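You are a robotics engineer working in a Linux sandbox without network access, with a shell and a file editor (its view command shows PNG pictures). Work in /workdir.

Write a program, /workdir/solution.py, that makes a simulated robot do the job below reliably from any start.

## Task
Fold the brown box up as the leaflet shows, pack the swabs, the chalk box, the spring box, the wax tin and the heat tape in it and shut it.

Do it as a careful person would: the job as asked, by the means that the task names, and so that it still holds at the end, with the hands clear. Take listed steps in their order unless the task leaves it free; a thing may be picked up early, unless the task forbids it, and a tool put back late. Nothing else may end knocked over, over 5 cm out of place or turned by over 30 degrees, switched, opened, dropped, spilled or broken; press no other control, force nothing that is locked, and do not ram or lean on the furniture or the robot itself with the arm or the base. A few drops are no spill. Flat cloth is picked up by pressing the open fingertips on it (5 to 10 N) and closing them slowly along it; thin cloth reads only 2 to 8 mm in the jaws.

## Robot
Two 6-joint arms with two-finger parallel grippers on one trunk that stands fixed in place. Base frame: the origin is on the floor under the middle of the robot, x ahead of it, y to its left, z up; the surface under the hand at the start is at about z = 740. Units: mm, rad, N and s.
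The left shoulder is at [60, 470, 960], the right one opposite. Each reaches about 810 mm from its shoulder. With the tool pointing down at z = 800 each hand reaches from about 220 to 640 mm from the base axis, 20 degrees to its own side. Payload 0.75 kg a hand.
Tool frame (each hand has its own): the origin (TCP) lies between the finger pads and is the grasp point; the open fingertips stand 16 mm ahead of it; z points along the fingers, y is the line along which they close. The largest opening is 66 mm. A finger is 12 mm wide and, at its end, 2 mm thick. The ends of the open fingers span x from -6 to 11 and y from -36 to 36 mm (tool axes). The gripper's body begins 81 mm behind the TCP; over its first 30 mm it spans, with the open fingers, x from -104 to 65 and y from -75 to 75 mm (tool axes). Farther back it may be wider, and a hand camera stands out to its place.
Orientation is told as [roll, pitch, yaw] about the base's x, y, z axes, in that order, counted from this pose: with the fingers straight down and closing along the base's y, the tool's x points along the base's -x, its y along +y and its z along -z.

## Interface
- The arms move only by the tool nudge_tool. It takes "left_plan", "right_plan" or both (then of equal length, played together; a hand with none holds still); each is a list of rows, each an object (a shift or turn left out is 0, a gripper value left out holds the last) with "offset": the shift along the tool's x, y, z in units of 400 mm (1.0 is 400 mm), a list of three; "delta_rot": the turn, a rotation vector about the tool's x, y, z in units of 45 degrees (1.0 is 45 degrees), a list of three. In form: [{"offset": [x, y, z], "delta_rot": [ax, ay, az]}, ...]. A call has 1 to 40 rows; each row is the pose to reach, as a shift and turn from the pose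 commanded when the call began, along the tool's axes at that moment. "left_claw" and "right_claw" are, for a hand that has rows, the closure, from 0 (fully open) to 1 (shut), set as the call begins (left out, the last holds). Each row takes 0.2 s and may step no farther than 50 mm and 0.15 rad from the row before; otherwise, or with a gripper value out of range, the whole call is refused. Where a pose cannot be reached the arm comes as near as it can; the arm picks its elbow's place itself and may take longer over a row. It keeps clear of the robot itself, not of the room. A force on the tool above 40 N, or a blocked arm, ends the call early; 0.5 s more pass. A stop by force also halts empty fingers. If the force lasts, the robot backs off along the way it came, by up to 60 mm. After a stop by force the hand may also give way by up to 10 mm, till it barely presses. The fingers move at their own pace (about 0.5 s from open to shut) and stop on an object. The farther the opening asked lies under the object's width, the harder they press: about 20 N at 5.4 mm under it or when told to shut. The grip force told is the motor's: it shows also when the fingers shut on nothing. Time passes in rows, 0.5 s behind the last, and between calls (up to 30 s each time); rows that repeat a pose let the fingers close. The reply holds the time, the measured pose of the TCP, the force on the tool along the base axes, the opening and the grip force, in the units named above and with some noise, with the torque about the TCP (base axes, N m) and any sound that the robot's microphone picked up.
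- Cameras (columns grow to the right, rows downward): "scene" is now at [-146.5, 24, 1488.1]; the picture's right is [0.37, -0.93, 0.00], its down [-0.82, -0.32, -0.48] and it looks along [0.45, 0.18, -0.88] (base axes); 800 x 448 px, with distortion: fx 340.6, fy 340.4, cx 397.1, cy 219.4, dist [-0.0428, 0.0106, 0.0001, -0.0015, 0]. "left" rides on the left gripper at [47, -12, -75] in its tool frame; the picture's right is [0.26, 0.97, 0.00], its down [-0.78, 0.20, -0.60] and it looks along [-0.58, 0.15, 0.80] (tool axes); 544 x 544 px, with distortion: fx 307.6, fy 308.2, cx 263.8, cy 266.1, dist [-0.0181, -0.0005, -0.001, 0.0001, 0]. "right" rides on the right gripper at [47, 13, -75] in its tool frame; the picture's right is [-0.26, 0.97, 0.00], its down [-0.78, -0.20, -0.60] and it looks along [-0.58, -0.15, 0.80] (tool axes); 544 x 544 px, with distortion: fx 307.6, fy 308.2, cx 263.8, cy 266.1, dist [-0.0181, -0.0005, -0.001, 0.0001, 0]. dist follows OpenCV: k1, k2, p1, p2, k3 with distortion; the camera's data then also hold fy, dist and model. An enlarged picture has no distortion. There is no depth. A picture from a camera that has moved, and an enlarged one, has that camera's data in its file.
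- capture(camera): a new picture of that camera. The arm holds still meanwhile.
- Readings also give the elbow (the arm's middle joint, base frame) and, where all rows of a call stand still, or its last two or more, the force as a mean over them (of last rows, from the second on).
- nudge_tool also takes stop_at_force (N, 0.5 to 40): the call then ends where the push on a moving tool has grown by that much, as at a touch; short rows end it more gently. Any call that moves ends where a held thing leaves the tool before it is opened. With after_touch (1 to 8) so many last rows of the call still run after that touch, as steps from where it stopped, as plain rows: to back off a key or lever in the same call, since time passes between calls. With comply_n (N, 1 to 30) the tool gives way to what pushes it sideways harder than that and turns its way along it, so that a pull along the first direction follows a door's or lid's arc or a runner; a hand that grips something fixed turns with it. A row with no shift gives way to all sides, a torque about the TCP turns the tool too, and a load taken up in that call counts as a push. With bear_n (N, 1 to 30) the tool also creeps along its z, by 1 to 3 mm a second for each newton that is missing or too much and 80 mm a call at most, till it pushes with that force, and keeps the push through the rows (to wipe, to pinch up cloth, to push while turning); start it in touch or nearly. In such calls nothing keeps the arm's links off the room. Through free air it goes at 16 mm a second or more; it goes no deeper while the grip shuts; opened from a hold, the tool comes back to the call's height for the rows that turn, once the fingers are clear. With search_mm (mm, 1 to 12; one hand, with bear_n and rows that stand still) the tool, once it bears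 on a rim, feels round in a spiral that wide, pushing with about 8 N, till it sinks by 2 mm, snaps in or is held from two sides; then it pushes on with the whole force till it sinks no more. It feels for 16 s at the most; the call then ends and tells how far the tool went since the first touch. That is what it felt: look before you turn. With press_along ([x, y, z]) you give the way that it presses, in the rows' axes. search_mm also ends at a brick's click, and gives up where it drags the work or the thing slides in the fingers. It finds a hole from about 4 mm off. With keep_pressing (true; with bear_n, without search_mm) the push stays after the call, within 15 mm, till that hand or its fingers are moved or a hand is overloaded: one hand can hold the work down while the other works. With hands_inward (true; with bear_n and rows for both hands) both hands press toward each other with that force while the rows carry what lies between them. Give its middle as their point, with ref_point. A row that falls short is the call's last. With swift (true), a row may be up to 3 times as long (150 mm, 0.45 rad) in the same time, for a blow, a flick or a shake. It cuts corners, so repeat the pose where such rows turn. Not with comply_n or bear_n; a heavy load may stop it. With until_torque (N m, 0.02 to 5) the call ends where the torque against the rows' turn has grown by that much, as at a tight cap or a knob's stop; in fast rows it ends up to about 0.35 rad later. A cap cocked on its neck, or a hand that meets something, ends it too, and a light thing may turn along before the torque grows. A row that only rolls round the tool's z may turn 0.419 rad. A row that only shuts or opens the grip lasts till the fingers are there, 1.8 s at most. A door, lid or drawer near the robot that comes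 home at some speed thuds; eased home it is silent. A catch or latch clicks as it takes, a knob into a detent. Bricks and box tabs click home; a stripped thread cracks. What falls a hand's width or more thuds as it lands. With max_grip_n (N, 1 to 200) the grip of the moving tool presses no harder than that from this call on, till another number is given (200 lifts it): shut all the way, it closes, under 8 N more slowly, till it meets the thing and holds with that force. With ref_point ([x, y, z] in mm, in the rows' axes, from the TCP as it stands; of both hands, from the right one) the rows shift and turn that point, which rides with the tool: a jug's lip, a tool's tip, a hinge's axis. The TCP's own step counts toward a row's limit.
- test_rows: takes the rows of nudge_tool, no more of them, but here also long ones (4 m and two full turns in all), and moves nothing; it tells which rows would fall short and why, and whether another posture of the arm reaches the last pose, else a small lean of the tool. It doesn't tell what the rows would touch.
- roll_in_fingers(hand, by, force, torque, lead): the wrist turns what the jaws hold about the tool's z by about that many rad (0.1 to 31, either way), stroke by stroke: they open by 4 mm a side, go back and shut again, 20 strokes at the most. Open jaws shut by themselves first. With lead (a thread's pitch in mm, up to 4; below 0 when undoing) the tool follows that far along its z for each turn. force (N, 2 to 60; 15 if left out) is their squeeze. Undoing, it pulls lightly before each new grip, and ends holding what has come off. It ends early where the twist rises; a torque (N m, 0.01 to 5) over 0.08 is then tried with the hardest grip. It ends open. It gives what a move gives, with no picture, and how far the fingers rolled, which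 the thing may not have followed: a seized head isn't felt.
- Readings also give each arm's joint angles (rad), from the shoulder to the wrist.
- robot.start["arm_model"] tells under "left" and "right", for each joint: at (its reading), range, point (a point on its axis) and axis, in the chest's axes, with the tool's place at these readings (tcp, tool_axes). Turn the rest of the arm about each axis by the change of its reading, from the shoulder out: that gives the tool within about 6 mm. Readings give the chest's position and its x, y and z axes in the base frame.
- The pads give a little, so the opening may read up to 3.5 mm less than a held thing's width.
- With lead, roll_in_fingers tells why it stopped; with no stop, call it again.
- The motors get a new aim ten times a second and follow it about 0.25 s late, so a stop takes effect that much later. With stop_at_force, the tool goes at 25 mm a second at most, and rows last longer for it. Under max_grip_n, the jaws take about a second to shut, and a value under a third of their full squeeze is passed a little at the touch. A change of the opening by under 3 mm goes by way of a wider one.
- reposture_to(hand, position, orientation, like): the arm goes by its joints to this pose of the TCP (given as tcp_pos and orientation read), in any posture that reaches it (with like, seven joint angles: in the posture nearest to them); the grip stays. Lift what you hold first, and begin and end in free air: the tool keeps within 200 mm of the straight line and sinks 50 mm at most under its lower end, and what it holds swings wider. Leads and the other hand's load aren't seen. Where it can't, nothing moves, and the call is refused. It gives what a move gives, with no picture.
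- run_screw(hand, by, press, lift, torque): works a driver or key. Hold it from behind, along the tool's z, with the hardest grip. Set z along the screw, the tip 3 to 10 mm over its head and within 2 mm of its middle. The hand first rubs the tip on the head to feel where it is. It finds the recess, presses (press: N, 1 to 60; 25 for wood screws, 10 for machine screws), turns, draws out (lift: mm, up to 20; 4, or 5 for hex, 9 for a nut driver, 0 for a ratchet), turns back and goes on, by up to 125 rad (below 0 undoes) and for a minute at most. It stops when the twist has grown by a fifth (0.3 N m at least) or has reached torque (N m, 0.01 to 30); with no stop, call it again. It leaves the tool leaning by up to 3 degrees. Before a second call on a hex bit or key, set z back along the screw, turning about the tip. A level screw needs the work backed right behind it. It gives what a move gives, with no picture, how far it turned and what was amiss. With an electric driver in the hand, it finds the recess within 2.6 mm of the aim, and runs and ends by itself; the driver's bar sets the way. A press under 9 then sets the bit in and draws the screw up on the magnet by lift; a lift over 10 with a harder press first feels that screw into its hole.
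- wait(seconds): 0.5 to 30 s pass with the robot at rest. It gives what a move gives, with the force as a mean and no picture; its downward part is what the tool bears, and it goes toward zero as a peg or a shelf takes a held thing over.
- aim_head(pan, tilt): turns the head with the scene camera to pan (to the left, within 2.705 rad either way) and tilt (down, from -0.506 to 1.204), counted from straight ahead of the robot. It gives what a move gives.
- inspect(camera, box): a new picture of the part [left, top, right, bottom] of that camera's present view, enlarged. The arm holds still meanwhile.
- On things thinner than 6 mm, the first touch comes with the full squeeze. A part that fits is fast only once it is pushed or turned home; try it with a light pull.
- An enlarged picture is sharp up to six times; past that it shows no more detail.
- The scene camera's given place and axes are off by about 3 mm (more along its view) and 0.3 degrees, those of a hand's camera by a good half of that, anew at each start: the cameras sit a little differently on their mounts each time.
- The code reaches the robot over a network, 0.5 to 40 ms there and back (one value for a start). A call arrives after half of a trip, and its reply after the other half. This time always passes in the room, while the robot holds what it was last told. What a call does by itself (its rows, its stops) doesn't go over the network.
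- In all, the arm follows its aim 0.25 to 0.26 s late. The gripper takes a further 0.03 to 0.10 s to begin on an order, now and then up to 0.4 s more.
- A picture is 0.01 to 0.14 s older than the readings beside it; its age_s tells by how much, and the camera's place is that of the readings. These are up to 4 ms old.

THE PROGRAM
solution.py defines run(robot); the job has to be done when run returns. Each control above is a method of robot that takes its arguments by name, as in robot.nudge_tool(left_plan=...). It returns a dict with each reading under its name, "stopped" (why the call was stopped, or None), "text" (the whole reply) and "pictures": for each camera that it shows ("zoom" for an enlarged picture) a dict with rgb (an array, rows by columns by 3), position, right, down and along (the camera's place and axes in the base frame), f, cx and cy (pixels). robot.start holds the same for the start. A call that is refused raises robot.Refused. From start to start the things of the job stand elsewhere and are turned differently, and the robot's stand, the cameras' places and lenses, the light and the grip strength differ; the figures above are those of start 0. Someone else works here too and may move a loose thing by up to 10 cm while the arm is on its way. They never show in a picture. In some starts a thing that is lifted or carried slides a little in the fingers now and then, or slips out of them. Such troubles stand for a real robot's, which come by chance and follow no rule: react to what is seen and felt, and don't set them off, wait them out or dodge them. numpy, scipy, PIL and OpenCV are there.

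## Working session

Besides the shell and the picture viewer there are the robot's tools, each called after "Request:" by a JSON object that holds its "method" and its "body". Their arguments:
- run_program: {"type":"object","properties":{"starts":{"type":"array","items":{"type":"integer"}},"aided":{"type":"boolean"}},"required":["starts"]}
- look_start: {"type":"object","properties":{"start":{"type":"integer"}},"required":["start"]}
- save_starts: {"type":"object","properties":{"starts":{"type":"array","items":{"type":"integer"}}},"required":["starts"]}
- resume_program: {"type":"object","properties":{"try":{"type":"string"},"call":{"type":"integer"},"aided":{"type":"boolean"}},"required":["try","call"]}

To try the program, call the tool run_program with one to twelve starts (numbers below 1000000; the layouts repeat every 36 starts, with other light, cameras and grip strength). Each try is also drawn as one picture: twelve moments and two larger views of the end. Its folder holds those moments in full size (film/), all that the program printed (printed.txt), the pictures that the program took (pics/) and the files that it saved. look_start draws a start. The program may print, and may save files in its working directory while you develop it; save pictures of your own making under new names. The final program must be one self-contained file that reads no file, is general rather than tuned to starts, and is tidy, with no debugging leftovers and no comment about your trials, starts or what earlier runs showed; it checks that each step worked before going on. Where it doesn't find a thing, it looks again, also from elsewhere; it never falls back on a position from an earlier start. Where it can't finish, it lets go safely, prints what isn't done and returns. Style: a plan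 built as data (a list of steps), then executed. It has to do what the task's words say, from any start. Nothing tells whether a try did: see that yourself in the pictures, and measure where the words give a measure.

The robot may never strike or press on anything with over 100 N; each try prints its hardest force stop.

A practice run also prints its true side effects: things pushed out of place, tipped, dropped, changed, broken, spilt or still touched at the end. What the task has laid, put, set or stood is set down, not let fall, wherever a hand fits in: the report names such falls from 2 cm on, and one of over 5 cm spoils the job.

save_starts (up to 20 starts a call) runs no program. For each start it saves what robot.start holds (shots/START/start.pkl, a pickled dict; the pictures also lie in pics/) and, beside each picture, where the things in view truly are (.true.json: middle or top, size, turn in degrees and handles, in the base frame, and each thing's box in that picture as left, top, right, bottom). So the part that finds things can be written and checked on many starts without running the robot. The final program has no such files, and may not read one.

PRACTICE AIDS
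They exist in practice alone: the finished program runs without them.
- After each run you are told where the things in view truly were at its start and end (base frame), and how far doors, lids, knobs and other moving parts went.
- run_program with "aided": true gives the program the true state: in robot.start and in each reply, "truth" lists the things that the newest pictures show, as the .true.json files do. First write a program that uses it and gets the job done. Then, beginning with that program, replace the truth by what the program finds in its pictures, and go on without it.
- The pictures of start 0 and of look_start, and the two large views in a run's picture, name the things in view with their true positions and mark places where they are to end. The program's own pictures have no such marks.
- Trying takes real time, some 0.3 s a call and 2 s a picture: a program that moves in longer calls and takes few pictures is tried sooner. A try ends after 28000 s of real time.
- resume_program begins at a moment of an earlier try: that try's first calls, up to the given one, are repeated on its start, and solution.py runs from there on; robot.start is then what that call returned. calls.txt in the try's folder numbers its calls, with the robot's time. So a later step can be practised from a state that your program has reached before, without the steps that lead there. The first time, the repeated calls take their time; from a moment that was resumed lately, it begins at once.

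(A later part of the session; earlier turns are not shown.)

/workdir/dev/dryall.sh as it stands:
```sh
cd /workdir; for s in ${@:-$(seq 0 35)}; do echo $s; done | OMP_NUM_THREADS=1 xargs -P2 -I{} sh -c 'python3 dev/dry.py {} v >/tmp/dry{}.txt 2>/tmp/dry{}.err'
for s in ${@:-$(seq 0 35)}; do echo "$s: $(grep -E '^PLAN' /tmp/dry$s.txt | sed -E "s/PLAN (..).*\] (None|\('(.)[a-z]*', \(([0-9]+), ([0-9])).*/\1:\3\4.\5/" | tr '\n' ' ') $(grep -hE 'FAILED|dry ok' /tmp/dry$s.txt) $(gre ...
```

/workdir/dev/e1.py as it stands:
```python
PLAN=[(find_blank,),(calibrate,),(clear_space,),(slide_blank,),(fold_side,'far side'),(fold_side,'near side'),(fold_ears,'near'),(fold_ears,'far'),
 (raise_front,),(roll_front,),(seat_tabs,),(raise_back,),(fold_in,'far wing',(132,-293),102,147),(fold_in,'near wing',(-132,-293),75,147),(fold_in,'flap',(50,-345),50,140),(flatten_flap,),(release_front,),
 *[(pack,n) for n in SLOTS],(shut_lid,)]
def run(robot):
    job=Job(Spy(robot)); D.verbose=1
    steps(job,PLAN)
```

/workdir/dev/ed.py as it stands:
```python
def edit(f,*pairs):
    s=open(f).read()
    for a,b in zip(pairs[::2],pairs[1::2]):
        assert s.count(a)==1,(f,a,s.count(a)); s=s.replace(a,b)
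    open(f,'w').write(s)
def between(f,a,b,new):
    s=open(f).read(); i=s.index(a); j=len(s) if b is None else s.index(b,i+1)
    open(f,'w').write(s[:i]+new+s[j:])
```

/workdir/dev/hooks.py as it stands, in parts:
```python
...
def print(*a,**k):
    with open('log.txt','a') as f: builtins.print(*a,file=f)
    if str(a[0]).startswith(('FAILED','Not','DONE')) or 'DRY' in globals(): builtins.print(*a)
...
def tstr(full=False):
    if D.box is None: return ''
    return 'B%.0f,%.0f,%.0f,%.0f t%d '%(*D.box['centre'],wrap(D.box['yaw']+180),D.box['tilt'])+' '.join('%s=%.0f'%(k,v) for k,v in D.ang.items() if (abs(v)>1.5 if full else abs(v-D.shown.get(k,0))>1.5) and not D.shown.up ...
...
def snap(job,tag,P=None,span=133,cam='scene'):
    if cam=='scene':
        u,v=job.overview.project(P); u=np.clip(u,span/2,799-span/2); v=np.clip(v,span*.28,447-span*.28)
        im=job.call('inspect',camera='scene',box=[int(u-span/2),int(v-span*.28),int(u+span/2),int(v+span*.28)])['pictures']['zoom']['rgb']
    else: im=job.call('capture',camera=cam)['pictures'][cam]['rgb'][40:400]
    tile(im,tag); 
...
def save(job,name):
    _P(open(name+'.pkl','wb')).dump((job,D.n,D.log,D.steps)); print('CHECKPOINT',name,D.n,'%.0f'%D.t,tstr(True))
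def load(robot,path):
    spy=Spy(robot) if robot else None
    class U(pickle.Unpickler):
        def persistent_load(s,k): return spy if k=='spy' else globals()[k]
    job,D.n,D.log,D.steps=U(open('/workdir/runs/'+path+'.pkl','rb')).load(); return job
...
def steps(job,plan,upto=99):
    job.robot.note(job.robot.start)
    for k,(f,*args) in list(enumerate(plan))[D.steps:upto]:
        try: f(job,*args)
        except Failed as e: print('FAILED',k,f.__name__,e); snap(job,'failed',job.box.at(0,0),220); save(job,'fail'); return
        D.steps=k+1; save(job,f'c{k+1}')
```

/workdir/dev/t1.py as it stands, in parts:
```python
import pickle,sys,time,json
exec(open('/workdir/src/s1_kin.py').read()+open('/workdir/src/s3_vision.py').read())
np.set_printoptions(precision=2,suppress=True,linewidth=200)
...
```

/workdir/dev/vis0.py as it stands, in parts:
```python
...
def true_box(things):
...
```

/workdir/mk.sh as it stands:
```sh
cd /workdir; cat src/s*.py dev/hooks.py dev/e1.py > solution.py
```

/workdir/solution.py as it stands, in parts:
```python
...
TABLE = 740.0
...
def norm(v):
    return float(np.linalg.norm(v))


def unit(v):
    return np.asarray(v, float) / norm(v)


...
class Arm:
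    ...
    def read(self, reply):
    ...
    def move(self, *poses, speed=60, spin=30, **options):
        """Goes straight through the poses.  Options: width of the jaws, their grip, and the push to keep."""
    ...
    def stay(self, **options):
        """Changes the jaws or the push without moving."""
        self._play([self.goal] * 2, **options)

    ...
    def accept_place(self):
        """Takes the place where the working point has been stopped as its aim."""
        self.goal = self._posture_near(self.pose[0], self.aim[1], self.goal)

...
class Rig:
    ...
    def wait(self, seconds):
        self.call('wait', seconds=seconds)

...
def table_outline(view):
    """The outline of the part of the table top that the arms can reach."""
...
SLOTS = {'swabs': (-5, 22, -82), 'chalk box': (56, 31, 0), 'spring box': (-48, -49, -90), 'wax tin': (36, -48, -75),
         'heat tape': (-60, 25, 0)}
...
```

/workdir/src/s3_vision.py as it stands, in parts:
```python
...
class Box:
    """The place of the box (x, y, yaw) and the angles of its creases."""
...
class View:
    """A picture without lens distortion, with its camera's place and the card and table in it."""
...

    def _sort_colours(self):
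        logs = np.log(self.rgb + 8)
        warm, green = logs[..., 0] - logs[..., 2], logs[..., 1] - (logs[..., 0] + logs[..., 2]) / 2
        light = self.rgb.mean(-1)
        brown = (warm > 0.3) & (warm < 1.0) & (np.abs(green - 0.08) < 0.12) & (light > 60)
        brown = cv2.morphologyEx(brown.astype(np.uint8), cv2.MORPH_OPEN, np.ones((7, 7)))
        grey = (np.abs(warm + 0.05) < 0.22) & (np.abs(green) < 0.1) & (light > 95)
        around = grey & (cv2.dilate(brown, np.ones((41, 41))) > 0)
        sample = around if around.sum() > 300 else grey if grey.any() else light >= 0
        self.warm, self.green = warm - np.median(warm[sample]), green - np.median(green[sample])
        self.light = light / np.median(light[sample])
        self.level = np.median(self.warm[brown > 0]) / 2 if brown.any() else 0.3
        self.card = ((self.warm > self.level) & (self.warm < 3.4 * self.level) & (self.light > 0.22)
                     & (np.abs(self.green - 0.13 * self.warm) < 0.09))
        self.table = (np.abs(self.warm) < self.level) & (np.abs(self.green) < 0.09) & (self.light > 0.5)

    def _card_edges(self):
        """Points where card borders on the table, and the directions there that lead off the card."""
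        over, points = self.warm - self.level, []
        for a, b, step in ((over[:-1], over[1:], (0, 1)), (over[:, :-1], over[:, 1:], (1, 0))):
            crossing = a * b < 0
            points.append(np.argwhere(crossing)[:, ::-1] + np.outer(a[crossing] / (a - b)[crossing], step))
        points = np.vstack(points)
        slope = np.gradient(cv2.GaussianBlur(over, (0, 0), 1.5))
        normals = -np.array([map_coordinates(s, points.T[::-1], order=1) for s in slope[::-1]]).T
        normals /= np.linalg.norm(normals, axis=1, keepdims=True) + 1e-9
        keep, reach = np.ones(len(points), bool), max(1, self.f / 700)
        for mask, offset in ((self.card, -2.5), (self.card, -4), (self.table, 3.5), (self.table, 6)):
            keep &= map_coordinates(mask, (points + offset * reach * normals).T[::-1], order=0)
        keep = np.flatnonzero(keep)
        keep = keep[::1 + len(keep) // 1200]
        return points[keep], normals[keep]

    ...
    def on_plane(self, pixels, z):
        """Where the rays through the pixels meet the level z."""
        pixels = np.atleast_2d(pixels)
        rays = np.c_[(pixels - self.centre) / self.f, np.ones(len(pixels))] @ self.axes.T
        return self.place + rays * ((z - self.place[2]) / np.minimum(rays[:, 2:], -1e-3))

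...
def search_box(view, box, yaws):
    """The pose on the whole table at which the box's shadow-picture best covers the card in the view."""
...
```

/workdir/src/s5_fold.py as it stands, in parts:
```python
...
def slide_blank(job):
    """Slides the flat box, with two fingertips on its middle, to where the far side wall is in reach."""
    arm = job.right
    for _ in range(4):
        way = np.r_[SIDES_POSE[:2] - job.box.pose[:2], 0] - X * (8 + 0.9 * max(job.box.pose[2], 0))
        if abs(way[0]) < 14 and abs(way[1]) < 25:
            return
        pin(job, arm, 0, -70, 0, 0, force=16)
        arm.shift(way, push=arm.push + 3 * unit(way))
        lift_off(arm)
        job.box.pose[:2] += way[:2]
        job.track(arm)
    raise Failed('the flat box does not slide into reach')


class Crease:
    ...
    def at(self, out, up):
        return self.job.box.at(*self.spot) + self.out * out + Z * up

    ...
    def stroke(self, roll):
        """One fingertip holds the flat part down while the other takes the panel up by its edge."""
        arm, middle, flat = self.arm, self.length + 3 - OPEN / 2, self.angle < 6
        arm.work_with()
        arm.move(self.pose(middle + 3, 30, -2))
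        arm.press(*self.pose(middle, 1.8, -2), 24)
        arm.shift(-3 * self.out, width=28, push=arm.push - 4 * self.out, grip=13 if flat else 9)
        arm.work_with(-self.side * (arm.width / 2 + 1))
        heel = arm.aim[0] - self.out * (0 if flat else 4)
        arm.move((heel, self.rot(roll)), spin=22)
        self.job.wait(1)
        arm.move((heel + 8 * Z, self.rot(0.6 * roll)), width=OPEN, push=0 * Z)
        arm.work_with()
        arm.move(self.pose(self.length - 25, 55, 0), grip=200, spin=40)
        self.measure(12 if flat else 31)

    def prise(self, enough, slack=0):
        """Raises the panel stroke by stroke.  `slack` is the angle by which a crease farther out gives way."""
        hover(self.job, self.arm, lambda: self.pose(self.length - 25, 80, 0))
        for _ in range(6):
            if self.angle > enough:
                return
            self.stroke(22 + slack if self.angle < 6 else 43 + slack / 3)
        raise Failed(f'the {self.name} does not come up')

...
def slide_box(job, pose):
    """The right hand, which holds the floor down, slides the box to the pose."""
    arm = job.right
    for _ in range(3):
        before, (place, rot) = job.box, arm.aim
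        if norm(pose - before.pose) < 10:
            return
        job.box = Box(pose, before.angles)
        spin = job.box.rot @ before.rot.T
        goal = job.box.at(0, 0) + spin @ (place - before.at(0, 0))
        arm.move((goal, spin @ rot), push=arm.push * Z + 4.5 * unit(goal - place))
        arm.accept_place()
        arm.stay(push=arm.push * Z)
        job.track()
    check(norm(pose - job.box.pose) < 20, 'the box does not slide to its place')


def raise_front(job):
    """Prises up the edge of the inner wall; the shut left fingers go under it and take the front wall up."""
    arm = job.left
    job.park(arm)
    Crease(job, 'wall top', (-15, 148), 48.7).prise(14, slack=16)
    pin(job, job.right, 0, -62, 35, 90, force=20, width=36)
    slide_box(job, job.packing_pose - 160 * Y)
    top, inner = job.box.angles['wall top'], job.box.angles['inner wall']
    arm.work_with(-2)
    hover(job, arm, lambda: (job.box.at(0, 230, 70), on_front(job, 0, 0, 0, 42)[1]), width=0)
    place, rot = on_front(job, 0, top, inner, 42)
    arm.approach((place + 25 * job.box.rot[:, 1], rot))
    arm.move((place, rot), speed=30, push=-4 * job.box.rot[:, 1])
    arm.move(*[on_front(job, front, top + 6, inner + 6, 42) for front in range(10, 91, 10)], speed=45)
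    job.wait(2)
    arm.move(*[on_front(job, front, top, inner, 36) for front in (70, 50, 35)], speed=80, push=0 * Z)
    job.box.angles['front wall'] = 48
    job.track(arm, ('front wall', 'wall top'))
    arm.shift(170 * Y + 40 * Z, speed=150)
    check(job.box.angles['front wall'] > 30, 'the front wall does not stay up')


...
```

```bash
cd /workdir; for s in 23 6 7; do echo == $s; tail -n $([ $s = 23 ] && echo 38 || echo 14) runs/071_start$s/log.txt | cut -c1-170; done; grep -h find runs/071_start7/log.txt | head -24
```

```text
== 23
242 403 hover+3 r e [ 0.4  0.1 -0.8] z84.2 w 37.8 F [-19 -14   0] B417,-210,742,0 t0 
244 403 track [ 411.4 -211.6    0.1]  [390  15] [149  71] | B417,-210,742,0 t0 
245 405 fold_ear+11 r e [-0.9 -0.3 -0.8] z24.2 w 37.8 F [3 2 4] B417,-210,742,0 t0 
246 406 fold_ear+12 r e [-1.1 -0.4 -1.9] z23.1 w 2.0 F [-4 -4  5] B417,-210,742,0 t0 
248 416 fold_ear+14 r e [-4.3  4.2 -0.7] z24.3 w 2.7 F [16 15  0] B418,-210,741,1 t0 fS=86 fF=148
250 422 fold_ear+17 r e [-0.7  0.1  1.3] z26.3 w 2.0 F [-1 -2 -6] B417,-210,744,0 t0 fS=89 FW=-2 IW=2 fF=88
251 424 fold_ear+19 r e [-0.1  1.7  1.3] z86.3 w 37.8 F [ 0  0 -7] B417,-210,742,0 t0 fF=84
252 425 fold_ears+6 r e [0.4 1.4 1.9] z86.9 w 37.8 F [16  9 -3] B417,-210,742,0 t0 
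253 427 lift_off+1 l e [ -1.5   4.9 -11. ] z69.0 w 65.9 F [ 1 -2 -8] B416,-206,742,1 t0 FW=-0
CHECKPOINT c8 253 427 B416,-206,742,1 t0 fS=89 nF=88 fF=84 nB=88 fB=85
254 428 park+3 l e [1.8 1.  1.1] z142.1 w 65.9 F [ 1 -2 -7] B416,-206,742,1 t0 
255 432 park+5 l e [-1.   0.9  0.5] z301.0 w 65.9 F [10 -1  3] B416,-206,742,1 t0 
256 434 hover+3 r e [-0.3  0.6 -1.1] z78.9 w 65.9 F [-5 -6  2] B416,-206,742,1 t0 
258 434 track [ 410.8 -206.5    0.7]  [401  13] [139   2] | B416,-206,742,1 t0 
259 436 stroke+4 r e [ 0.3  0.1 -1.2] z28.8 w 65.9 F [-11 -13   2] B416,-206,742,1 t0 
260 438 stroke+5 r e [ 0.1  0.7 -0.4] z5.4 w 65.9 F [1 3 3] B416,-206,742,1 t0 
261 440 stroke+5 r e [-0.2 -0.8  0.4] z1.2 w 65.5 F [ 7  8 23] B416,-206,741,1 t0 
262 441 stroke+6 r e [-0.3  1.2  0.2] z1.4 w 63.6 F [11 19 21] B416,-206,742,1 t0 IW=-0
263 444 stroke+9 r e [-1.5 -3.6 -6.3] z-4.0 w 37.1 F [ 4  6 17] B415,-209,742,1 t0 WT=4 IW=9
265 447 stroke+11 r e [1.7 0.5 6.2] z16.5 w 65.9 F [-9 -8  3] B414,-217,742,1 t0 
266 449 stroke+13 r e [ 0.9 -0.1 -0.2] z54.8 w 65.9 F [-10 -14   1] B414,-217,742,1 t0 
268 449 track [ 409.3 -218.1    1. ] wt=11(1) [265  18] [128   2] | B414,-217,742,1 t0 
269 451 stroke+4 r e [ 0.1  0.2 -0.5] z29.5 w 65.9 F [2 4 5] B414,-217,742,1 t0 
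270 453 stroke+5 r e [-0.5 -0.2  0.1] z5.9 w 65.9 F [0 1 4] B414,-217,742,1 t0 
271 455 stroke+5 r e [-1.5 -1.7  0.6] z1.4 w 65.5 F [ 2  2 24] B414,-217,741,1 t0 
272 456 stroke+6 r e [-0.1  1.3 -0.1] z1.3 w 62.8 F [ 5 13 22] B414,-217,741,1 t0 
273 459 stroke+9 r e [-0.5  0.7 -2.8] z-0.3 w 48.4 F [ 3  9 16] B414,-219,742,1 t0 WT=13 IW=70
275 463 stroke+11 r e [ 0.1 -2.3 -0.3] z10.2 w 65.9 F [-4 -4 -2] B412,-224,742,2 t0 WT=6 IW=36
276 465 stroke+13 r e [ 0.5  0.4 -0.9] z54.1 w 65.9 F [ -9 -11   2] B412,-224,742,2 t0 
278 465 track [ 407.3 -225.3    1.5] wt=37(0) [308  14] [117   6] | B412,-224,742,2 t0 
279 470 hover+3 r e [1.4 0.3 1.9] z81.9 w 35.9 F [10  2 -5] B412,-224,742,2 t0 
281 470 track [ 406.8 -223.8    1.5]  [420  16] [62 37] | B412,-224,742,2 t0 
282 473 pin+8 r e [-1.1  0.2 -0.5] z9.4 w 35.9 F [-7 -2  5] B412,-224,742,2 t0 
283 475 pin+8 r e [-0.5  0.2  0.3] z5.2 w 35.9 F [ 1 -2 21] B412,-224,741,2 t0 
!! 284 stopped in row 5 (right hand): the force on the tool passed its limit at 40 N (the reading []
284 476 slide_box+10 r e [0. 0. 0.] z6.0 w 36.3 F [1 0 0] B404,-214,741,1 t0 
FAILED 8 raise_front a move ended early: stopped in row 5 (right hand): the force on the tool passed its limit at 40 N (the readings are from after the stop); the command
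CHECKPOINT fail 285 476 B404,-214,741,1 t0 nS=88 fS=89 nF=87 fF=83 nB=87 fB=85
== 6
125 212 let_go+2 r e [1.2 0.5 3.3] z93.3 w 65.5 F [-10  -4   0] B417,-217,742,0 t0 fS=80
127 212 track [ 415.9 -214.8   -0. ] fs=82(1) [470   8] [125   6] | B417,-217,742,0 t0 
CHECKPOINT c5 127 212 B417,-217,742,0 t0 fS=80
128 215 hover+3 r e [ 0.5  0.9 -0.7] z79.3 w 65.5 F [ 6  5 -4] B417,-217,742,0 t0 
130 215 track [ 414.9 -215.3   -0.1]  [403   7] [131   5] | B417,-217,742,0 t0 
131 217 stroke+4 r e [-0.8 -0.2 -0.4] z29.6 w 65.5 F [1 1 5] B417,-217,742,0 t0 
132 219 stroke+5 r e [1.2 0.4 0.7] z6.5 w 65.5 F [-4 -4  4] B417,-217,742,0 t0 
133 220 stroke+5 r e [ 1.  -0.6  1.8] z2.6 w 65.2 F [ 0  1 27] B417,-217,741,0 t0 
134 222 stroke+6 r e [-2.1 -0.2  0. ] z2.6 w 62.6 F [-9 -3 22] B416,-217,741,0 t0 
135 224 stroke+9 r e [-1.3 -0.  -0.3] z3.4 w 58.7 F [-8 -3 24] B416,-217,741,0 t0 nS=32
!! 137 stopped in row 2 (right hand): the force on the tool passed its limit at 40 N (the reading []
137 226 stroke+11 r e [0. 0. 0.] z4.7 w 60.1 F [-4 -3  1] B419,-217,741,0 t0 nS=12
FAILED 5 fold_side a move ended early: stopped in row 2 (right hand): the force on the tool passed its limit at 40 N (the readings are from after the stop); the commanded
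CHECKPOINT fail 138 226 B419,-217,741,0 t0 nS=12 fS=80
== 7
173 296 stroke+6 r e [-1.  -0.1  0.1] z1.3 w 61.4 F [-10  -4  24] B417,-214,741,0 t0 
174 299 stroke+9 r e [-1.2 -0.1 -0.4] z1.9 w 57.4 F [-9 -2 20] B417,-214,741,0 t0 nS=31
176 302 stroke+11 r e [ 0.5 -0.8 -3.1] z7.2 w 66.0 F [ 8  5 -7] B421,-215,742,0 t0 nS=11
177 304 stroke+13 r e [-0.2  0.  -1.1] z53.9 w 66.0 F [ 7  6 -5] B421,-215,742,0 t0 
179 304 track [ 418.5 -215.4   -0.5] ns=9(1) [448   5] [149   6] | B421,-215,742,0 t0 
180 306 stroke+4 r e [ 0.3 -0.5 -0.3] z29.7 w 66.0 F [2 2 4] B421,-215,742,0 t0 
181 307 stroke+5 r e [-0.2 -0.4  0.4] z6.2 w 66.0 F [-6 -4  4] B421,-215,742,0 t0 
182 309 stroke+5 r e [-0.2 -0.6  0.4] z1.2 w 65.7 F [ 1  2 25] B421,-215,741,0 t0 
183 310 stroke+6 r e [-0.9 -0.3  0.2] z1.4 w 61.1 F [-11  -4  24] B421,-215,741,0 t0 
184 313 stroke+9 r e [-2.2  0.1 -2. ] z0.3 w 51.2 F [-11  -4  21] B421,-215,741,0 t0 nS=70
!! 186 stopped in row 1 (right hand): the force on the tool passed its limit at 40 N (the reading []
186 315 stroke+11 r e [0. 0. 0.] z1.9 w 54.8 F [-2 -1  1] B423,-214,741,0 t0 nS=35
FAILED 5 fold_side a move ended early: stopped in row 1 (right hand): the force on the tool passed its limit at 40 N (the readings are from after the stop); the commanded
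CHECKPOINT fail 187 315 B423,-214,741,0 t0 nS=35 fS=81
47 find swabs scene [290.1  10.3  46.2] 7.48 ([292.0, 11.0, 750.0], 46.0, 0)
47 find chalk box scene [402.6 -66.7  36.2] 4.52 ([405.0, -65.0, 749.0], 37.0, 0)
47 find spring box scene [ 294.2 -229.5  -38. ] 9.11 ([298.0, -229.0, 750.0], -38.0, 0)
47 find wax tin scene [417.7  86.7   0. ] 0.30 ([423.0, 90.0, 750.0], 114.0, 0)
47 find heat tape scene [362.  197.5   0. ] 0.77 ([364.0, 200.0, 749.0], -49.0, 0)
49 find wax tin left [421.8  88.5   0. ] 0.43 ([423.0, 90.0, 750.0], 114.0, 0)
59 find swabs left [289.2  10.3  45.4] 5.45 ([292.0, 11.0, 750.0], 46.0, 0)
74 find chalk box left [403.  -66.4  36.1] 5.01 ([405.0, -65.0, 749.0], 37.0, 0)
83 find chalk box scene [347.2  24.   36.1] 7.90 ([349.0, 26.0, 749.0], 36.0, 0)
85 find spring box right [ 294.7 -229.1  -37.3] 5.39 ([298.0, -229.0, 750.0], -38.0, 0)
98 find swabs scene [457.5 177.3  59. ] 9.54 ([459.0, 180.0, 750.0], -121.0, 0)
98 find chalk box scene [346.9  24.   35.8] 5.82 ([349.0, 26.0, 749.0], 36.0, 0)
98 find spring box scene [570.1  25.6  44.3] 6.41 ([572.0, 29.0, 750.0], -136.0, 0)
98 find wax tin scene [286.  152.5 -53.8] 0.34 ([290.0, 155.0, 750.0], 151.0, 0)
98 find heat tape scene [362.  197.5   0. ] 0.77 ([364.0, 200.0, 749.0], -49.0, 0)
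100 find chalk box left [347.3  23.6  35.3] 3.84 ([349.0, 26.0, 749.0], 36.0, 0)
116 find swabs scene [457.4 177.3  59. ] 9.55 ([459.0, 180.0, 750.0], -121.0, 0)
116 find chalk box scene [546.  178.   53.6] 4.43 ([547.0, 181.0, 749.0], -127.0, 0)
116 find spring box scene [570.   25.6  44.2] 5.44 ([572.0, 29.0, 750.0], -136.0, 0)
116 find wax tin scene [286.  152.5 -53.8] 0.34 ([290.0, 155.0, 750.0], 151.0, 0)
116 find heat tape scene [362.  197.5   0. ] 0.77 ([364.0, 200.0, 749.0], -49.0, 0)
```

```bash
cd /workdir && ls runs/071_start26/pics runs/071_start7/film; python3 -c "
import cv2,glob,numpy as np
a=cv2.imread(sorted(glob.glob('runs/071_start26/pics/*scene.png'))[-1]); b=cv2.imread(sorted(glob.glob('runs/071_start7/film/*'))[-1]); print(b.shape)
cv2.imwrite('/tmp/a.png',np.hstack([a,cv2.resize(b,(800,448))]))"
```

```text
runs/071_start26/pics:
000_left.json
000_left.png
000_right.json
000_right.png
000_scene.json
000_scene.png
007_scene.json
007_scene.png

runs/071_start7/film:
00_0s.png
01_13s.png
02_39s.png
03_57s.png
04_80s.png
05_98s.png
06_124s.png
07_149s.png
08_190s.png
09_225s.png
10_281s.png
11_315s.png
(400, 640, 3)
```

View /tmp/a.png

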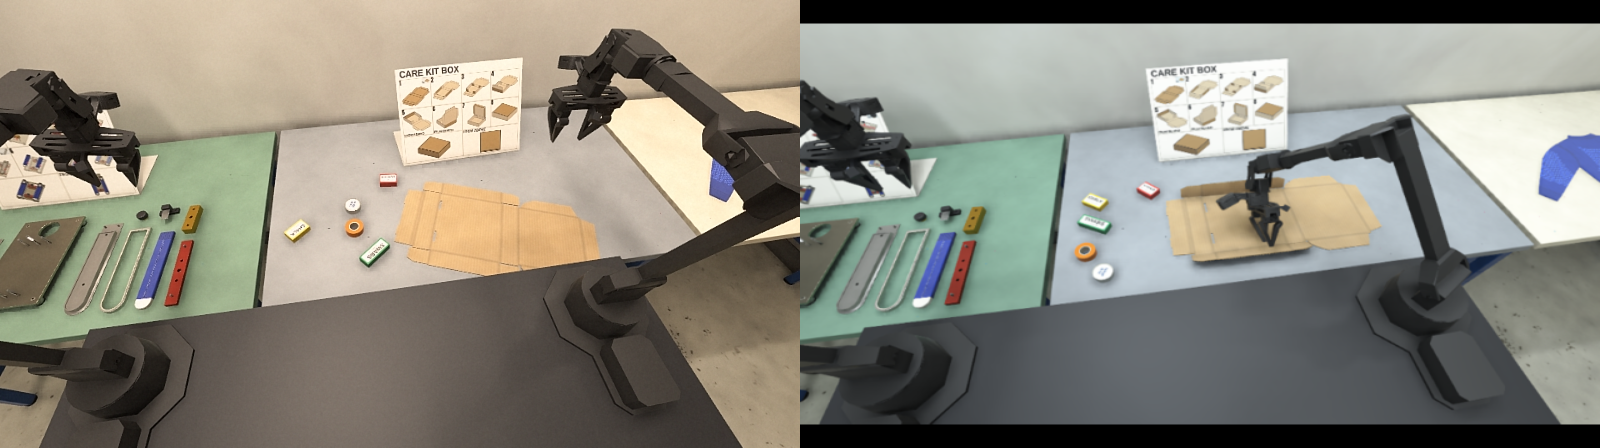

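```bash
cd /workdir && python3 - <<'E'
import sys; sys.path.insert(0,'dev'); from ed import *
between('src/s3_vision.py','    def _sort_colours','    def _card_edges','''    def _sort_colours(self):
        """Gives colours as they differ from the table's, and tells card from table by their warmth."""
        logs = np.log(self.rgb + 8)
        colours = np.dstack([logs @ (1, 0, -1), logs @ (-0.5, 1, -0.5), self.rgb.mean(-1)]).astype(np.float32)
        pixels = np.argwhere(colours[::3, ::3, 2] > 75) * 3
        x, y, _ = self.on_plane(pixels[:, ::-1], TABLE).T
        samples = colours[tuple(pixels[(x > 260) & (x < 640) & (y > -600) & (y < 260)].T)]
        samples = samples[np.abs(samples[:, 1] - 0.1 * samples[:, 0]) < 0.1]
        table, contrast = np.array([0, 0, 160]), 0.42
        for _ in range(4):
            warmer = samples[:, 0] > table[0] + contrast / 2
            if np.sum(~warmer) > 60:
                table = np.median(samples[~warmer], axis=0)
            if np.sum(warmer) > 60:
                contrast = np.clip(np.median(samples[warmer, 0]) - table[0], 0.28, 0.56)
        self.warm, self.green = colours[..., 0] - table[0], colours[..., 1] - table[1]
        self.light, self.level = colours[..., 2] / table[2], contrast / 2
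        self.card = ((self.warm > self.level) & (self.warm < 0.85) & (self.light > 0.22)
                     & (np.abs(self.green - 0.13 * self.warm) < 0.09))
        self.table = (np.abs(self.warm) < self.level) & (np.abs(self.green) < 0.09) & (self.light > 0.5)

''')
f='src/s5_fold.py'
edit(f,'''        self.job.wait(1)
        arm.move((heel''','''        self.job.wait(1)
        arm.stay(push=-5 * Z)
        arm.move((heel''','''    def prise(self, enough, slack=0):
        """Raises the panel stroke by stroke.  `slack` is the angle by which a crease farther out gives way."""''','''    def prise(self, enough, first_roll=22):
        """Raises the panel stroke by stroke till it stays above the angle `enough`."""''','for _ in range(6):','for _ in range(9):','22 + slack if self.angle < 6 else 43 + slack / 3','first_roll if self.angle < 6 else 43','prise(14, slack=16)','prise(9.5, first_roll=36)',
'''        arm.move((goal, spin @ rot), push=arm.push * Z + 4.5 * unit(goal - place))
        arm.accept_place()
        arm.stay(push=arm.push * Z)
''','''        arm.stay(push=-10 * Z)
        arm.move((goal, spin @ rot), push=-10 * Z + 3 * unit(goal - place), speed=50)
        arm.accept_place()
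        arm.stay(push=-20 * Z)
''','force=16)','force=12)')
open('src/s8_plan.py','w').write('''

# ---------------------------------------------------------------- the plan

PLAN = [
    ('find the flat box', find_blank),
    ('calibrate the arms on it', calibrate),
    ('make room for folding', clear_space),
    ('slide the flat box into reach', slide_blank),
    ('fold up the far side wall', fold_side, 'far side'),
    ('fold up the near side wall', fold_side, 'near side'),
    ('fold in the near ears', fold_ears, 'near'),
    ('fold in the far ears', fold_ears, 'far'),
    ('fold up the front wall', raise_front),
    ('roll it over', roll_front),
    ('press its tabs into the slots', seat_tabs),
    ('fold up the back wall', raise_back),
    ('fold in the far wing', fold_in, 'far wing', (132, -293), 102, 147),
    ('fold in the near wing', fold_in, 'near wing', (-132, -293), 75, 147),
    ('fold in the flap', fold_in, 'flap', (50, -345), 50, 140),
    ('crease the flap', flatten_flap),
    ('let go of the front wall', release_front),
    *((f'pack the {name}', pack, name) for name in SLOTS),
    ('shut the lid', shut_lid),
]
''')
edit('dev/hooks.py',"for k,(f,*args) in","for k,(_,f,*args) in","snap(job,'failed',job.box.at(0,0),220)","snap(job,'failed',(400,-100,740),300)","save(job,f'c{k+1}')\n","save(job,f'c{k+1}')\n    print('DONE',tstr(True))\n")
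between('dev/e1.py','PLAN','def run','')
E
sh mk.sh; cat > /tmp/a.py <<'E'
import sys; sys.path.insert(0,'/workdir'); DRY=1
exec(open('/workdir/solution.py').read())
import json,glob
np.set_printoptions(precision=2)
def pic(f):
    c=json.load(open(f[:-3]+'json')); c['rgb']=cv2.imread(f)[...,::-1]; return c
for s in(26,6,7,23):
    v=View(pic(f'/workdir/runs/071_start{s}/pics/007_scene.png'),'scene'); print(s,v.level,search_box(v,Box((420,-200,0)),range(-180,180,4)),table_outline(v).min(0),table_outline(v).max(0))
out=[]
for s in range(36):
    S=pickle.load(open(f'/workdir/shots/{s}/start.pkl','rb')); T=json.load(open(f'/workdir/shots/{s}/pics/000_scene.true.json'))['things']; c,R=true_box(T)
    v=View(S['pictures']['scene'],'scene'); sc,p=search_box(v,Box((420,-200,0)),range(-180,180,4)); t=table_outline(v)
    out.append((s,v.level,sc,norm(p[:2]-c[:2]),t[:,0].min(),t[:,1].max()))
out=np.array(out); print(out.min(0),out.max(0)); print(out[:,4:].T.astype(int))
E
python3 /tmp/a.py
```

```text
26 0.21370006 (np.float32(0.84017974), array([ 384., -296.,  -20.])) [ 220. -600.] [756. 276.]
6 0.2213335 (np.float32(0.9336932), array([ 512., -372.,    0.])) [ 264. -600.] [756. 320.]
7 0.21777296 (np.float32(0.950137), array([ 540., -272.,    0.])) [ 224. -600.] [756. 272.]
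23 0.22111714 (np.float32(0.9477713), array([ 440., -216.,    8.])) [ 224. -600.] [756. 380.]
[  0.     0.18   0.77   0.92 216.   272.  ] [ 35.     0.24   0.96  14.74 312.   488.  ]
[[228 224 224 224 216 264 264 224 224 216 216 260 224 248 260 240 224 236 220 264 224 224 312 224 228 228 220 228 260 220 224 220 228 224 228 220]
 [384 332 284 428 424 428 324 272 284 284 480 488 384 324 328 328 432 324 376 376 380 380 328 380 432 324 276 280 328 336 384 288 328 276 276 376]]
```

```bash
cd /workdir && sh dev/dryall.sh 23 6
```

```text
23: wa:l0.0 he:l0.0 sw:l0.0 ch:l12.0 sp:. sp:. sp:l12.0 wa:l22.0 he:l0.0  dry ok 978 s 125 views 
6: he:l0.0 ch:l30.1 wa:l0.0 sw:l0.0 ch:l12.0 sp:l12.0 wa:l22.0 he:l0.0  dry ok 982 s 124 views 
```

Request:
{"method": "run_program", "body": {"starts": [23,6,26,22], "aided": true}}

```text
start 23: the program ran to its end; ended at 483 s after 298 calls; force stops 1, the hardest at 40 N; side effects: kit box is still touched; picture: runs/072_start23/film.png
truly, at the start (base frame, mm): brown box middle [437.0, -215.0, 741.0], turned -172.0 degrees; swabs middle [480.0, 182.0, 750.0], turned 115.0 degrees; brown box inside top [438.0, -217.0, 743.0], turned -172.0 degrees; chalk box middle [384.0, 276.0, 749.0], turned -116.0 degrees; spring box middle [562.0, 44.0, 750.0], turned -142.0 degrees; wax tin middle [440.0, 73.0, 750.0], turned 112.0 degrees; heat tape middle [288.0, 33.0, 749.0], turned 78.0 degrees; brown box right front ear middle [290.0, -113.0, 741.0], turned to -0.0 degrees (shut 90.0, open 0.0); brown box front wall middle [420.0, -96.0, 741.0], turned to -0.0 degrees (shut 90.0, open 0.0); brown box wall top middle [416.0, -69.0, 741.0], turned to -0.0 degrees (shut 90.0, open 0.0); brown box right side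 middle [308.0, -234.0, 741.0], turned to 0.0 degrees (shut 90.0, open 0.0); brown box inner wall middle [412.0, -42.0, 741.0], turned to 0.0 degrees (shut 90.0, open 0.0); brown box left front ear middle [549.0, -75.0, 741.0], turned to -0.0 degrees (shut 90.0, open 0.0); brown box right back ear middle [326.0, -353.0, 741.0], turned to 0.0 degrees (shut 90.0, open 0.0); brown box back wall middle [455.0, -335.0, 741.0], turned to -0.0 degrees (shut 90.0, open 0.0); brown box left side middle [567.0, -196.0, 741.0], turned to 0.0 degrees (shut 90.0, open 0.0)
truly, at the end (base frame, mm): brown box middle [387.0, -200.0, 741.0], turned -179.0 degrees; swabs middle [480.0, 182.0, 750.0], turned 115.0 degrees; brown box inside top [387.0, -202.0, 743.0], turned -179.0 degrees; chalk box middle [384.0, 276.0, 749.0], turned -116.0 degrees; spring box middle [562.0, 44.0, 750.0], turned -142.0 degrees; wax tin middle [292.0, 310.0, 750.0], turned 89.0 degrees; heat tape middle [294.0, 201.0, 749.0], turned 58.0 degrees; brown box inner wall middle [385.0, -26.0, 748.0], turned to 7.6 degrees (shut 90.0, open 0.0); brown box back wall middle [389.0, -321.0, 741.0], turned to 0.0 degrees (shut 90.0, open 0.0); brown box wall top middle [385.0, -52.0, 742.0], turned to 5.5 degrees (shut 90.0, open 0.0); brown box right back ear middle [308.0, -296.0, 766.0], turned to 86.4 degrees (shut 90.0, open 0.0); brown box left back ear middle [469.0, -295.0, 766.0], turned to 83.8 degrees (shut 90.0, open 0.0); brown box front wall middle [386.0, -79.0, 742.0], turned to 0.1 degrees (shut 90.0, open 0.0); brown box right side middle [280.0, -201.0, 766.0], turned to 89.3 degrees (shut 90.0, open 0.0); brown box left side middle [494.0, -199.0, 766.0], turned to 88.5 degrees (shut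 90.0, open 0.0); brown box left front ear middle [464.0, -103.0, 766.0], turned to 83.6 degrees (shut 90.0, open 0.0)
truly, parts that move: brown box right front ear turns from 90 (shut) to 0 (open) degrees: -0 at the start, -42.3 to 154.8 on the way, 86.9 at the end; brown box front wall turns from 90 (shut) to 0 (open) degrees: -0 at the start, -2 to 1 on the way, 0.1 at the end; brown box wall top turns from 90 (shut) to 0 (open) degrees: -0 at the start, -0.2 to 17.1 on the way, 5.5 at the end; brown box right side turns from 90 (shut) to 0 (open) degrees: 0 at the start, 0 to 152.1 on the way, 89.3 at the end; brown box inner wall turns from 90 (shut) to 0 (open) degrees: 0 at the start, 0 to 23.5 on the way, 7.6 at the end; brown box left front ear turns from 90 (shut) to 0 (open) degrees: -0 at the start, -69.2 to 149.1 on the way, 83.6 at the end; brown box right back ear turns from 90 (shut) to 0 (open) degrees: 0 at the start, -42.8 to 154.4 on the way, 86.4 at the end; brown box back wall turns from 90 (shut) to 0 (open) degrees: -0 at the start, -1.4 to 0.2 on the way, 0 at the end
FAILED 8 raise_front a move ended early: stopped in row 3 (left hand): the force on the tool passed its limit at 40 N (the readings are from after the stop); the commanded pose is now the measured one

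start 6: the program ran to its end; ended at 480 s after 291 calls; force stops 1, the hardest at 40 N; side effects: kit box is still touched; picture: runs/072_start6/film.png
truly, at the start (base frame, mm): brown box middle [511.0, -368.0, 741.0], turned 179.0 degrees; swabs middle [546.0, 244.0, 750.0], turned 72.0 degrees; brown box inside top [511.0, -370.0, 743.0], turned 179.0 degrees; chalk box middle [525.0, 72.0, 749.0], turned -112.0 degrees; spring box middle [344.0, 145.0, 750.0], turned -102.0 degrees; wax tin middle [317.0, 16.0, 750.0], turned 88.0 degrees; heat tape middle [425.0, 78.0, 749.0], turned -98.0 degrees; brown box right front ear middle [382.0, -245.0, 741.0], turned to -0.0 degrees (shut 90.0, open 0.0); brown box inner wall middle [513.0, -193.0, 741.0], turned to 0.0 degrees (shut 90.0, open 0.0); brown box wall top middle [513.0, -220.0, 741.0], turned to -0.0 degrees (shut 90.0, open 0.0); brown box front wall middle [513.0, -248.0, 741.0], turned to -0.0 degrees (shut 90.0, open 0.0); brown box right side middle [380.0, -367.0, 741.0], turned to 0.0 degrees (shut 90.0, open 0.0); brown box left front ear middle [643.0, -247.0, 741.0], turned to -0.0 degrees (shut 90.0, open 0.0); brown box right back ear middle [379.0, -487.0, 741.0], turned to 0.0 degrees (shut 90.0, open 0.0); brown box left side middle [642.0, -370.0, 741.0], turned to 0.0 degrees (shut 90.0, open 0.0); brown box back wall middle [510.0, -489.0, 741.0], turned to -0.0 degrees (shut 90.0, open 0.0)
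truly, at the end (base frame, mm): brown box middle [382.0, -201.0, 741.0], turned -179.0 degrees; brown box inside top [382.0, -202.0, 743.0], turned -179.0 degrees; chalk box middle [445.0, 201.0, 749.0], turned 60.0 degrees; spring box middle [344.0, 145.0, 750.0], turned -102.0 degrees; wax tin middle [510.0, 156.0, 750.0], turned 156.0 degrees; heat tape middle [358.0, 246.0, 749.0], turned -46.0 degrees; brown box inner wall middle [380.0, -26.0, 747.0], turned to 1.5 degrees (shut 90.0, open 0.0); brown box back wall middle [383.0, -321.0, 742.0], turned to 0.1 degrees (shut 90.0, open 0.0); brown box right back ear middle [303.0, -296.0, 766.0], turned to 86.7 degrees (shut 90.0, open 0.0); brown box wall top middle [380.0, -53.0, 742.0], turned to 8.7 degrees (shut 90.0, open 0.0); brown box left back ear middle [463.0, -295.0, 766.0], turned to 85.6 degrees (shut 90.0, open 0.0); brown box front wall middle [380.0, -80.0, 742.0], turned to 0.1 degrees (shut 90.0, open 0.0); brown box right side middle [275.0, -202.0, 766.0], turned to 89.1 degrees (shut 90.0, open 0.0); brown box left side middle [489.0, -199.0, 766.0], turned to 88.0 degrees (shut 90.0, open 0.0); brown box left front ear middle [459.0, -104.0, 767.0], turned to 84.3 degrees (shut 90.0, open 0.0); brown box right front ear middle [303.0, -107.0, 766.0], turned to 86.7 degrees (shut 90.0, open 0.0)
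truly, parts that move: brown box right front ear turns from 90 (shut) to 0 (open) degrees: -0 at the start, -39.2 to 153.7 on the way, 86.7 at the end; brown box inner wall turns from 90 (shut) to 0 (open) degrees: 0 at the start, 0 to 2.4 on the way, 1.5 at the end; brown box wall top turns from 90 (shut) to 0 (open) degrees: -0 at the start, -0.2 to 11.8 on the way, 8.7 at the end; brown box front wall turns from 90 (shut) to 0 (open) degrees: -0 at the start, -3.3 to 1 on the way, 0.1 at the end; brown box right side turns from 90 (shut) to 0 (open) degrees: 0 at the start, 0 to 151.3 on the way, 89.1 at the end; brown box left front ear turns from 90 (shut) to 0 (open) degrees: -0 at the start, -34.6 to 148.9 on the way, 84.3 at the end; brown box right back ear turns from 90 (shut) to 0 (open) degrees: 0 at the start, -39.7 to 154.2 on the way, 86.7 at the end; brown box left side turns from 90 (shut) to 0 (open) degrees: 0 at the start, 0 to 150.4 on the way, 88 at the end
FAILED 8 raise_front a move ended early: stopped in row 3 (left hand): the force on the tool passed its limit at 40 N (the readings are from after the stop); the commanded pose is now the measured one

start 26: the program ran to its end; ended at 191 s after 114 calls; force stops 1, the hardest at 40 N; side effects: kit box is still touched; picture: runs/072_start26/film.png
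truly, at the start (base frame, mm): brown box middle [386.0, -295.0, 741.0], turned 159.0 degrees; swabs middle [331.0, -16.0, 750.0], turned 130.0 degrees; brown box inside top [385.0, -297.0, 743.0], turned 159.0 degrees; chalk box middle [436.0, 195.0, 749.0], turned 131.0 degrees; spring box middle [595.0, -88.0, 750.0], turned -97.0 degrees; wax tin middle [503.0, 32.0, 750.0], turned 161.0 degrees; heat tape middle [421.0, 33.0, 749.0], turned 169.0 degrees; brown box right side middle [264.0, -248.0, 741.0], turned to 0.0 degrees (shut 90.0, open 0.0); brown box front wall middle [430.0, -183.0, 741.0], turned to -0.0 degrees (shut 90.0, open 0.0); brown box right front ear middle [309.0, -134.0, 741.0], turned to -0.0 degrees (shut 90.0, open 0.0); brown box wall top middle [440.0, -157.0, 741.0], turned to -0.0 degrees (shut 90.0, open 0.0); brown box inner wall middle [449.0, -132.0, 741.0], turned to 0.0 degrees (shut 90.0, open 0.0); brown box back wall middle [342.0, -408.0, 741.0], turned to -0.0 degrees (shut 90.0, open 0.0); brown box right back ear middle [221.0, -360.0, 741.0], turned to 0.0 degrees (shut 90.0, open 0.0); brown box left side middle [508.0, -343.0, 741.0], turned to 0.0 degrees (shut 90.0, open 0.0); brown box left front ear middle [552.0, -228.0, 741.0], turned to -0.0 degrees (shut 90.0, open 0.0)
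truly, at the end (base frame, mm): brown box middle [388.0, -292.0, 741.0], turned 159.0 degrees; swabs middle [550.0, 195.0, 750.0], turned -126.0 degrees; brown box inside top [387.0, -294.0, 743.0], turned 159.0 degrees; chalk box middle [436.0, 195.0, 749.0], turned 131.0 degrees; spring box middle [576.0, 25.0, 750.0], turned -135.0 degrees; wax tin middle [357.0, 128.0, 750.0], turned 158.0 degrees; heat tape middle [294.0, 193.0, 749.0], turned -125.0 degrees; brown box back wall middle [344.0, -405.0, 741.0], turned to 0.0 degrees (shut 90.0, open 0.0); brown box left back ear middle [466.0, -452.0, 742.0], turned to 0.1 degrees (shut 90.0, open 0.0); brown box right back ear middle [223.0, -357.0, 742.0], turned to 0.2 degrees (shut 90.0, open 0.0); brown box left side middle [510.0, -340.0, 742.0], turned to 0.1 degrees (shut 90.0, open 0.0); brown box right side middle [266.0, -245.0, 742.0], turned to 0.2 degrees (shut 90.0, open 0.0); brown box lid middle [302.0, -513.0, 742.0], turned to -0.0 degrees (shut 90.0, open 0.0); brown box front wall middle [432.0, -180.0, 742.0], turned to 0.1 degrees (shut 90.0, open 0.0); brown box left lid wing middle [414.0, -559.0, 742.0], turned to 0.0 degrees (shut 90.0, open 0.0); brown box right lid wing middle [189.0, -472.0, 742.0], turned to 0.0 degrees (shut 90.0, open 0.0)
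truly, parts that move: brown box right side turns from 90 (shut) to 0 (open) degrees: 0 at the start, 0 to 0.2 on the way, 0.2 at the end; brown box front wall turns from 90 (shut) to 0 (open) degrees: -0 at the start, -0 to 0.1 on the way, 0.1 at the end; brown box right front ear turns from 90 (shut) to 0 (open) degrees: -0 at the start, -0 to -0 on the way, -0 at the end; brown box wall top turns from 90 (shut) to 0 (open) degrees: -0 at the start, -0 to -0 on the way, -0 at the end; brown box inner wall turns from 90 (shut) to 0 (open) degrees: 0 at the start, 0 to 0 on the way, 0 at the end; brown box back wall turns from 90 (shut) to 0 (open) degrees: -0 at the start, -0 to 0.1 on the way, 0 at the end; brown box right back ear turns from 90 (shut) to 0 (open) degrees: 0 at the start, 0 to 0.2 on the way, 0.2 at the end; brown box left side turns from 90 (shut) to 0 (open) degrees: 0 at the start, 0 to 0.1 on the way, 0.1 at the end
FAILED 3 slide_blank a move ended early: stopped in row 4 (right hand): the force on the tool passed its limit at 40 N (the readings are from after the stop); the commanded pose is now the measured one

start 22: the program ran to its end; ended at 376 s after 235 calls; force stops 0; side effects: kit box inner is still touched; picture: runs/072_start22/film.png
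truly, at the start (base frame, mm): brown box middle [547.0, -291.0, 741.0], turned -177.0 degrees; swabs middle [359.0, -3.0, 750.0], turned -63.0 degrees; brown box inside top [547.0, -293.0, 743.0], turned -177.0 degrees; chalk box middle [537.0, 205.0, 749.0], turned -123.0 degrees; spring box middle [558.0, -19.0, 750.0], turned -86.0 degrees; wax tin middle [419.0, 100.0, 750.0], turned 165.0 degrees; heat tape middle [644.0, 157.0, 749.0], turned 32.0 degrees; brown box right front ear middle [409.0, -177.0, 741.0], turned to -0.0 degrees (shut 90.0, open 0.0); brown box right side middle [416.0, -299.0, 741.0], turned to 0.0 degrees (shut 90.0, open 0.0); brown box front wall middle [539.0, -171.0, 741.0], turned to -0.0 degrees (shut 90.0, open 0.0); brown box right back ear middle [424.0, -419.0, 741.0], turned to 0.0 degrees (shut 90.0, open 0.0); brown box wall top middle [538.0, -144.0, 741.0], turned to -0.0 degrees (shut 90.0, open 0.0); brown box inner wall middle [536.0, -117.0, 741.0], turned to 0.0 degrees (shut 90.0, open 0.0); brown box back wall middle [554.0, -412.0, 741.0], turned to -0.0 degrees (shut 90.0, open 0.0); brown box left front ear middle [669.0, -161.0, 741.0], turned to -0.0 degrees (shut 90.0, open 0.0); brown box left side middle [677.0, -284.0, 741.0], turned to 0.0 degrees (shut 90.0, open 0.0)
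truly, at the end (base frame, mm): brown box middle [406.0, -210.0, 742.0], turned -178.0 degrees; swabs middle [436.0, 205.0, 750.0], turned -119.0 degrees; brown box inside top [406.0, -211.0, 743.0], turned -178.0 degrees; chalk box middle [537.0, 205.0, 749.0], turned -123.0 degrees; spring box middle [589.0, 97.0, 750.0], turned -35.0 degrees; wax tin middle [372.0, 269.0, 750.0], turned 132.0 degrees; brown box inner wall middle [401.0, -35.0, 741.0], turned to 0.4 degrees (shut 90.0, open 0.0); brown box wall top middle [402.0, -62.0, 741.0], turned to 0.2 degrees (shut 90.0, open 0.0); brown box right front ear middle [287.0, -92.0, 766.0], turned to -18.0 degrees (shut 90.0, open 0.0); brown box left front ear middle [514.0, -84.0, 765.0], turned to -1.1 degrees (shut 90.0, open 0.0); brown box front wall middle [403.0, -89.0, 742.0], turned to -0.6 degrees (shut 90.0, open 0.0); brown box right side middle [299.0, -213.0, 766.0], turned to 89.5 degrees (shut 90.0, open 0.0); brown box left side middle [517.0, -207.0, 766.0], turned to 79.5 degrees (shut 90.0, open 0.0); brown box right back ear middle [329.0, -306.0, 766.0], turned to 87.8 degrees (shut 90.0, open 0.0); brown box back wall middle [409.0, -330.0, 742.0], turned to -0.1 degrees (shut 90.0, open 0.0); brown box left back ear middle [520.0, -327.0, 765.0], turned to -1.1 degrees (shut 90.0, open 0.0)
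truly, parts that move: brown box right front ear turns from 90 (shut) to 0 (open) degrees: -0 at the start, -43.8 to -0 on the way, -18 at the end; brown box right side turns from 90 (shut) to 0 (open) degrees: 0 at the start, 0 to 152.5 on the way, 89.5 at the end; brown box front wall turns from 90 (shut) to 0 (open) degrees: -0 at the start, -0.6 to 1.1 on the way, -0.6 at the end; brown box right back ear turns from 90 (shut) to 0 (open) degrees: 0 at the start, -44.2 to 154.5 on the way, 87.8 at the end; brown box wall top turns from 90 (shut) to 0 (open) degrees: -0 at the start, -0.1 to 0.3 on the way, 0.2 at the end; brown box inner wall turns from 90 (shut) to 0 (open) degrees: 0 at the start, 0 to 0.6 on the way, 0.4 at the end; brown box back wall turns from 90 (shut) to 0 (open) degrees: -0 at the start, -1.5 to 0.4 on the way, -0.1 at the end; brown box left front ear turns from 90 (shut) to 0 (open) degrees: -0 at the start, -2.1 to 0.1 on the way, -1.1 at the end
FAILED 6 fold_ears the box does not look as it should
```

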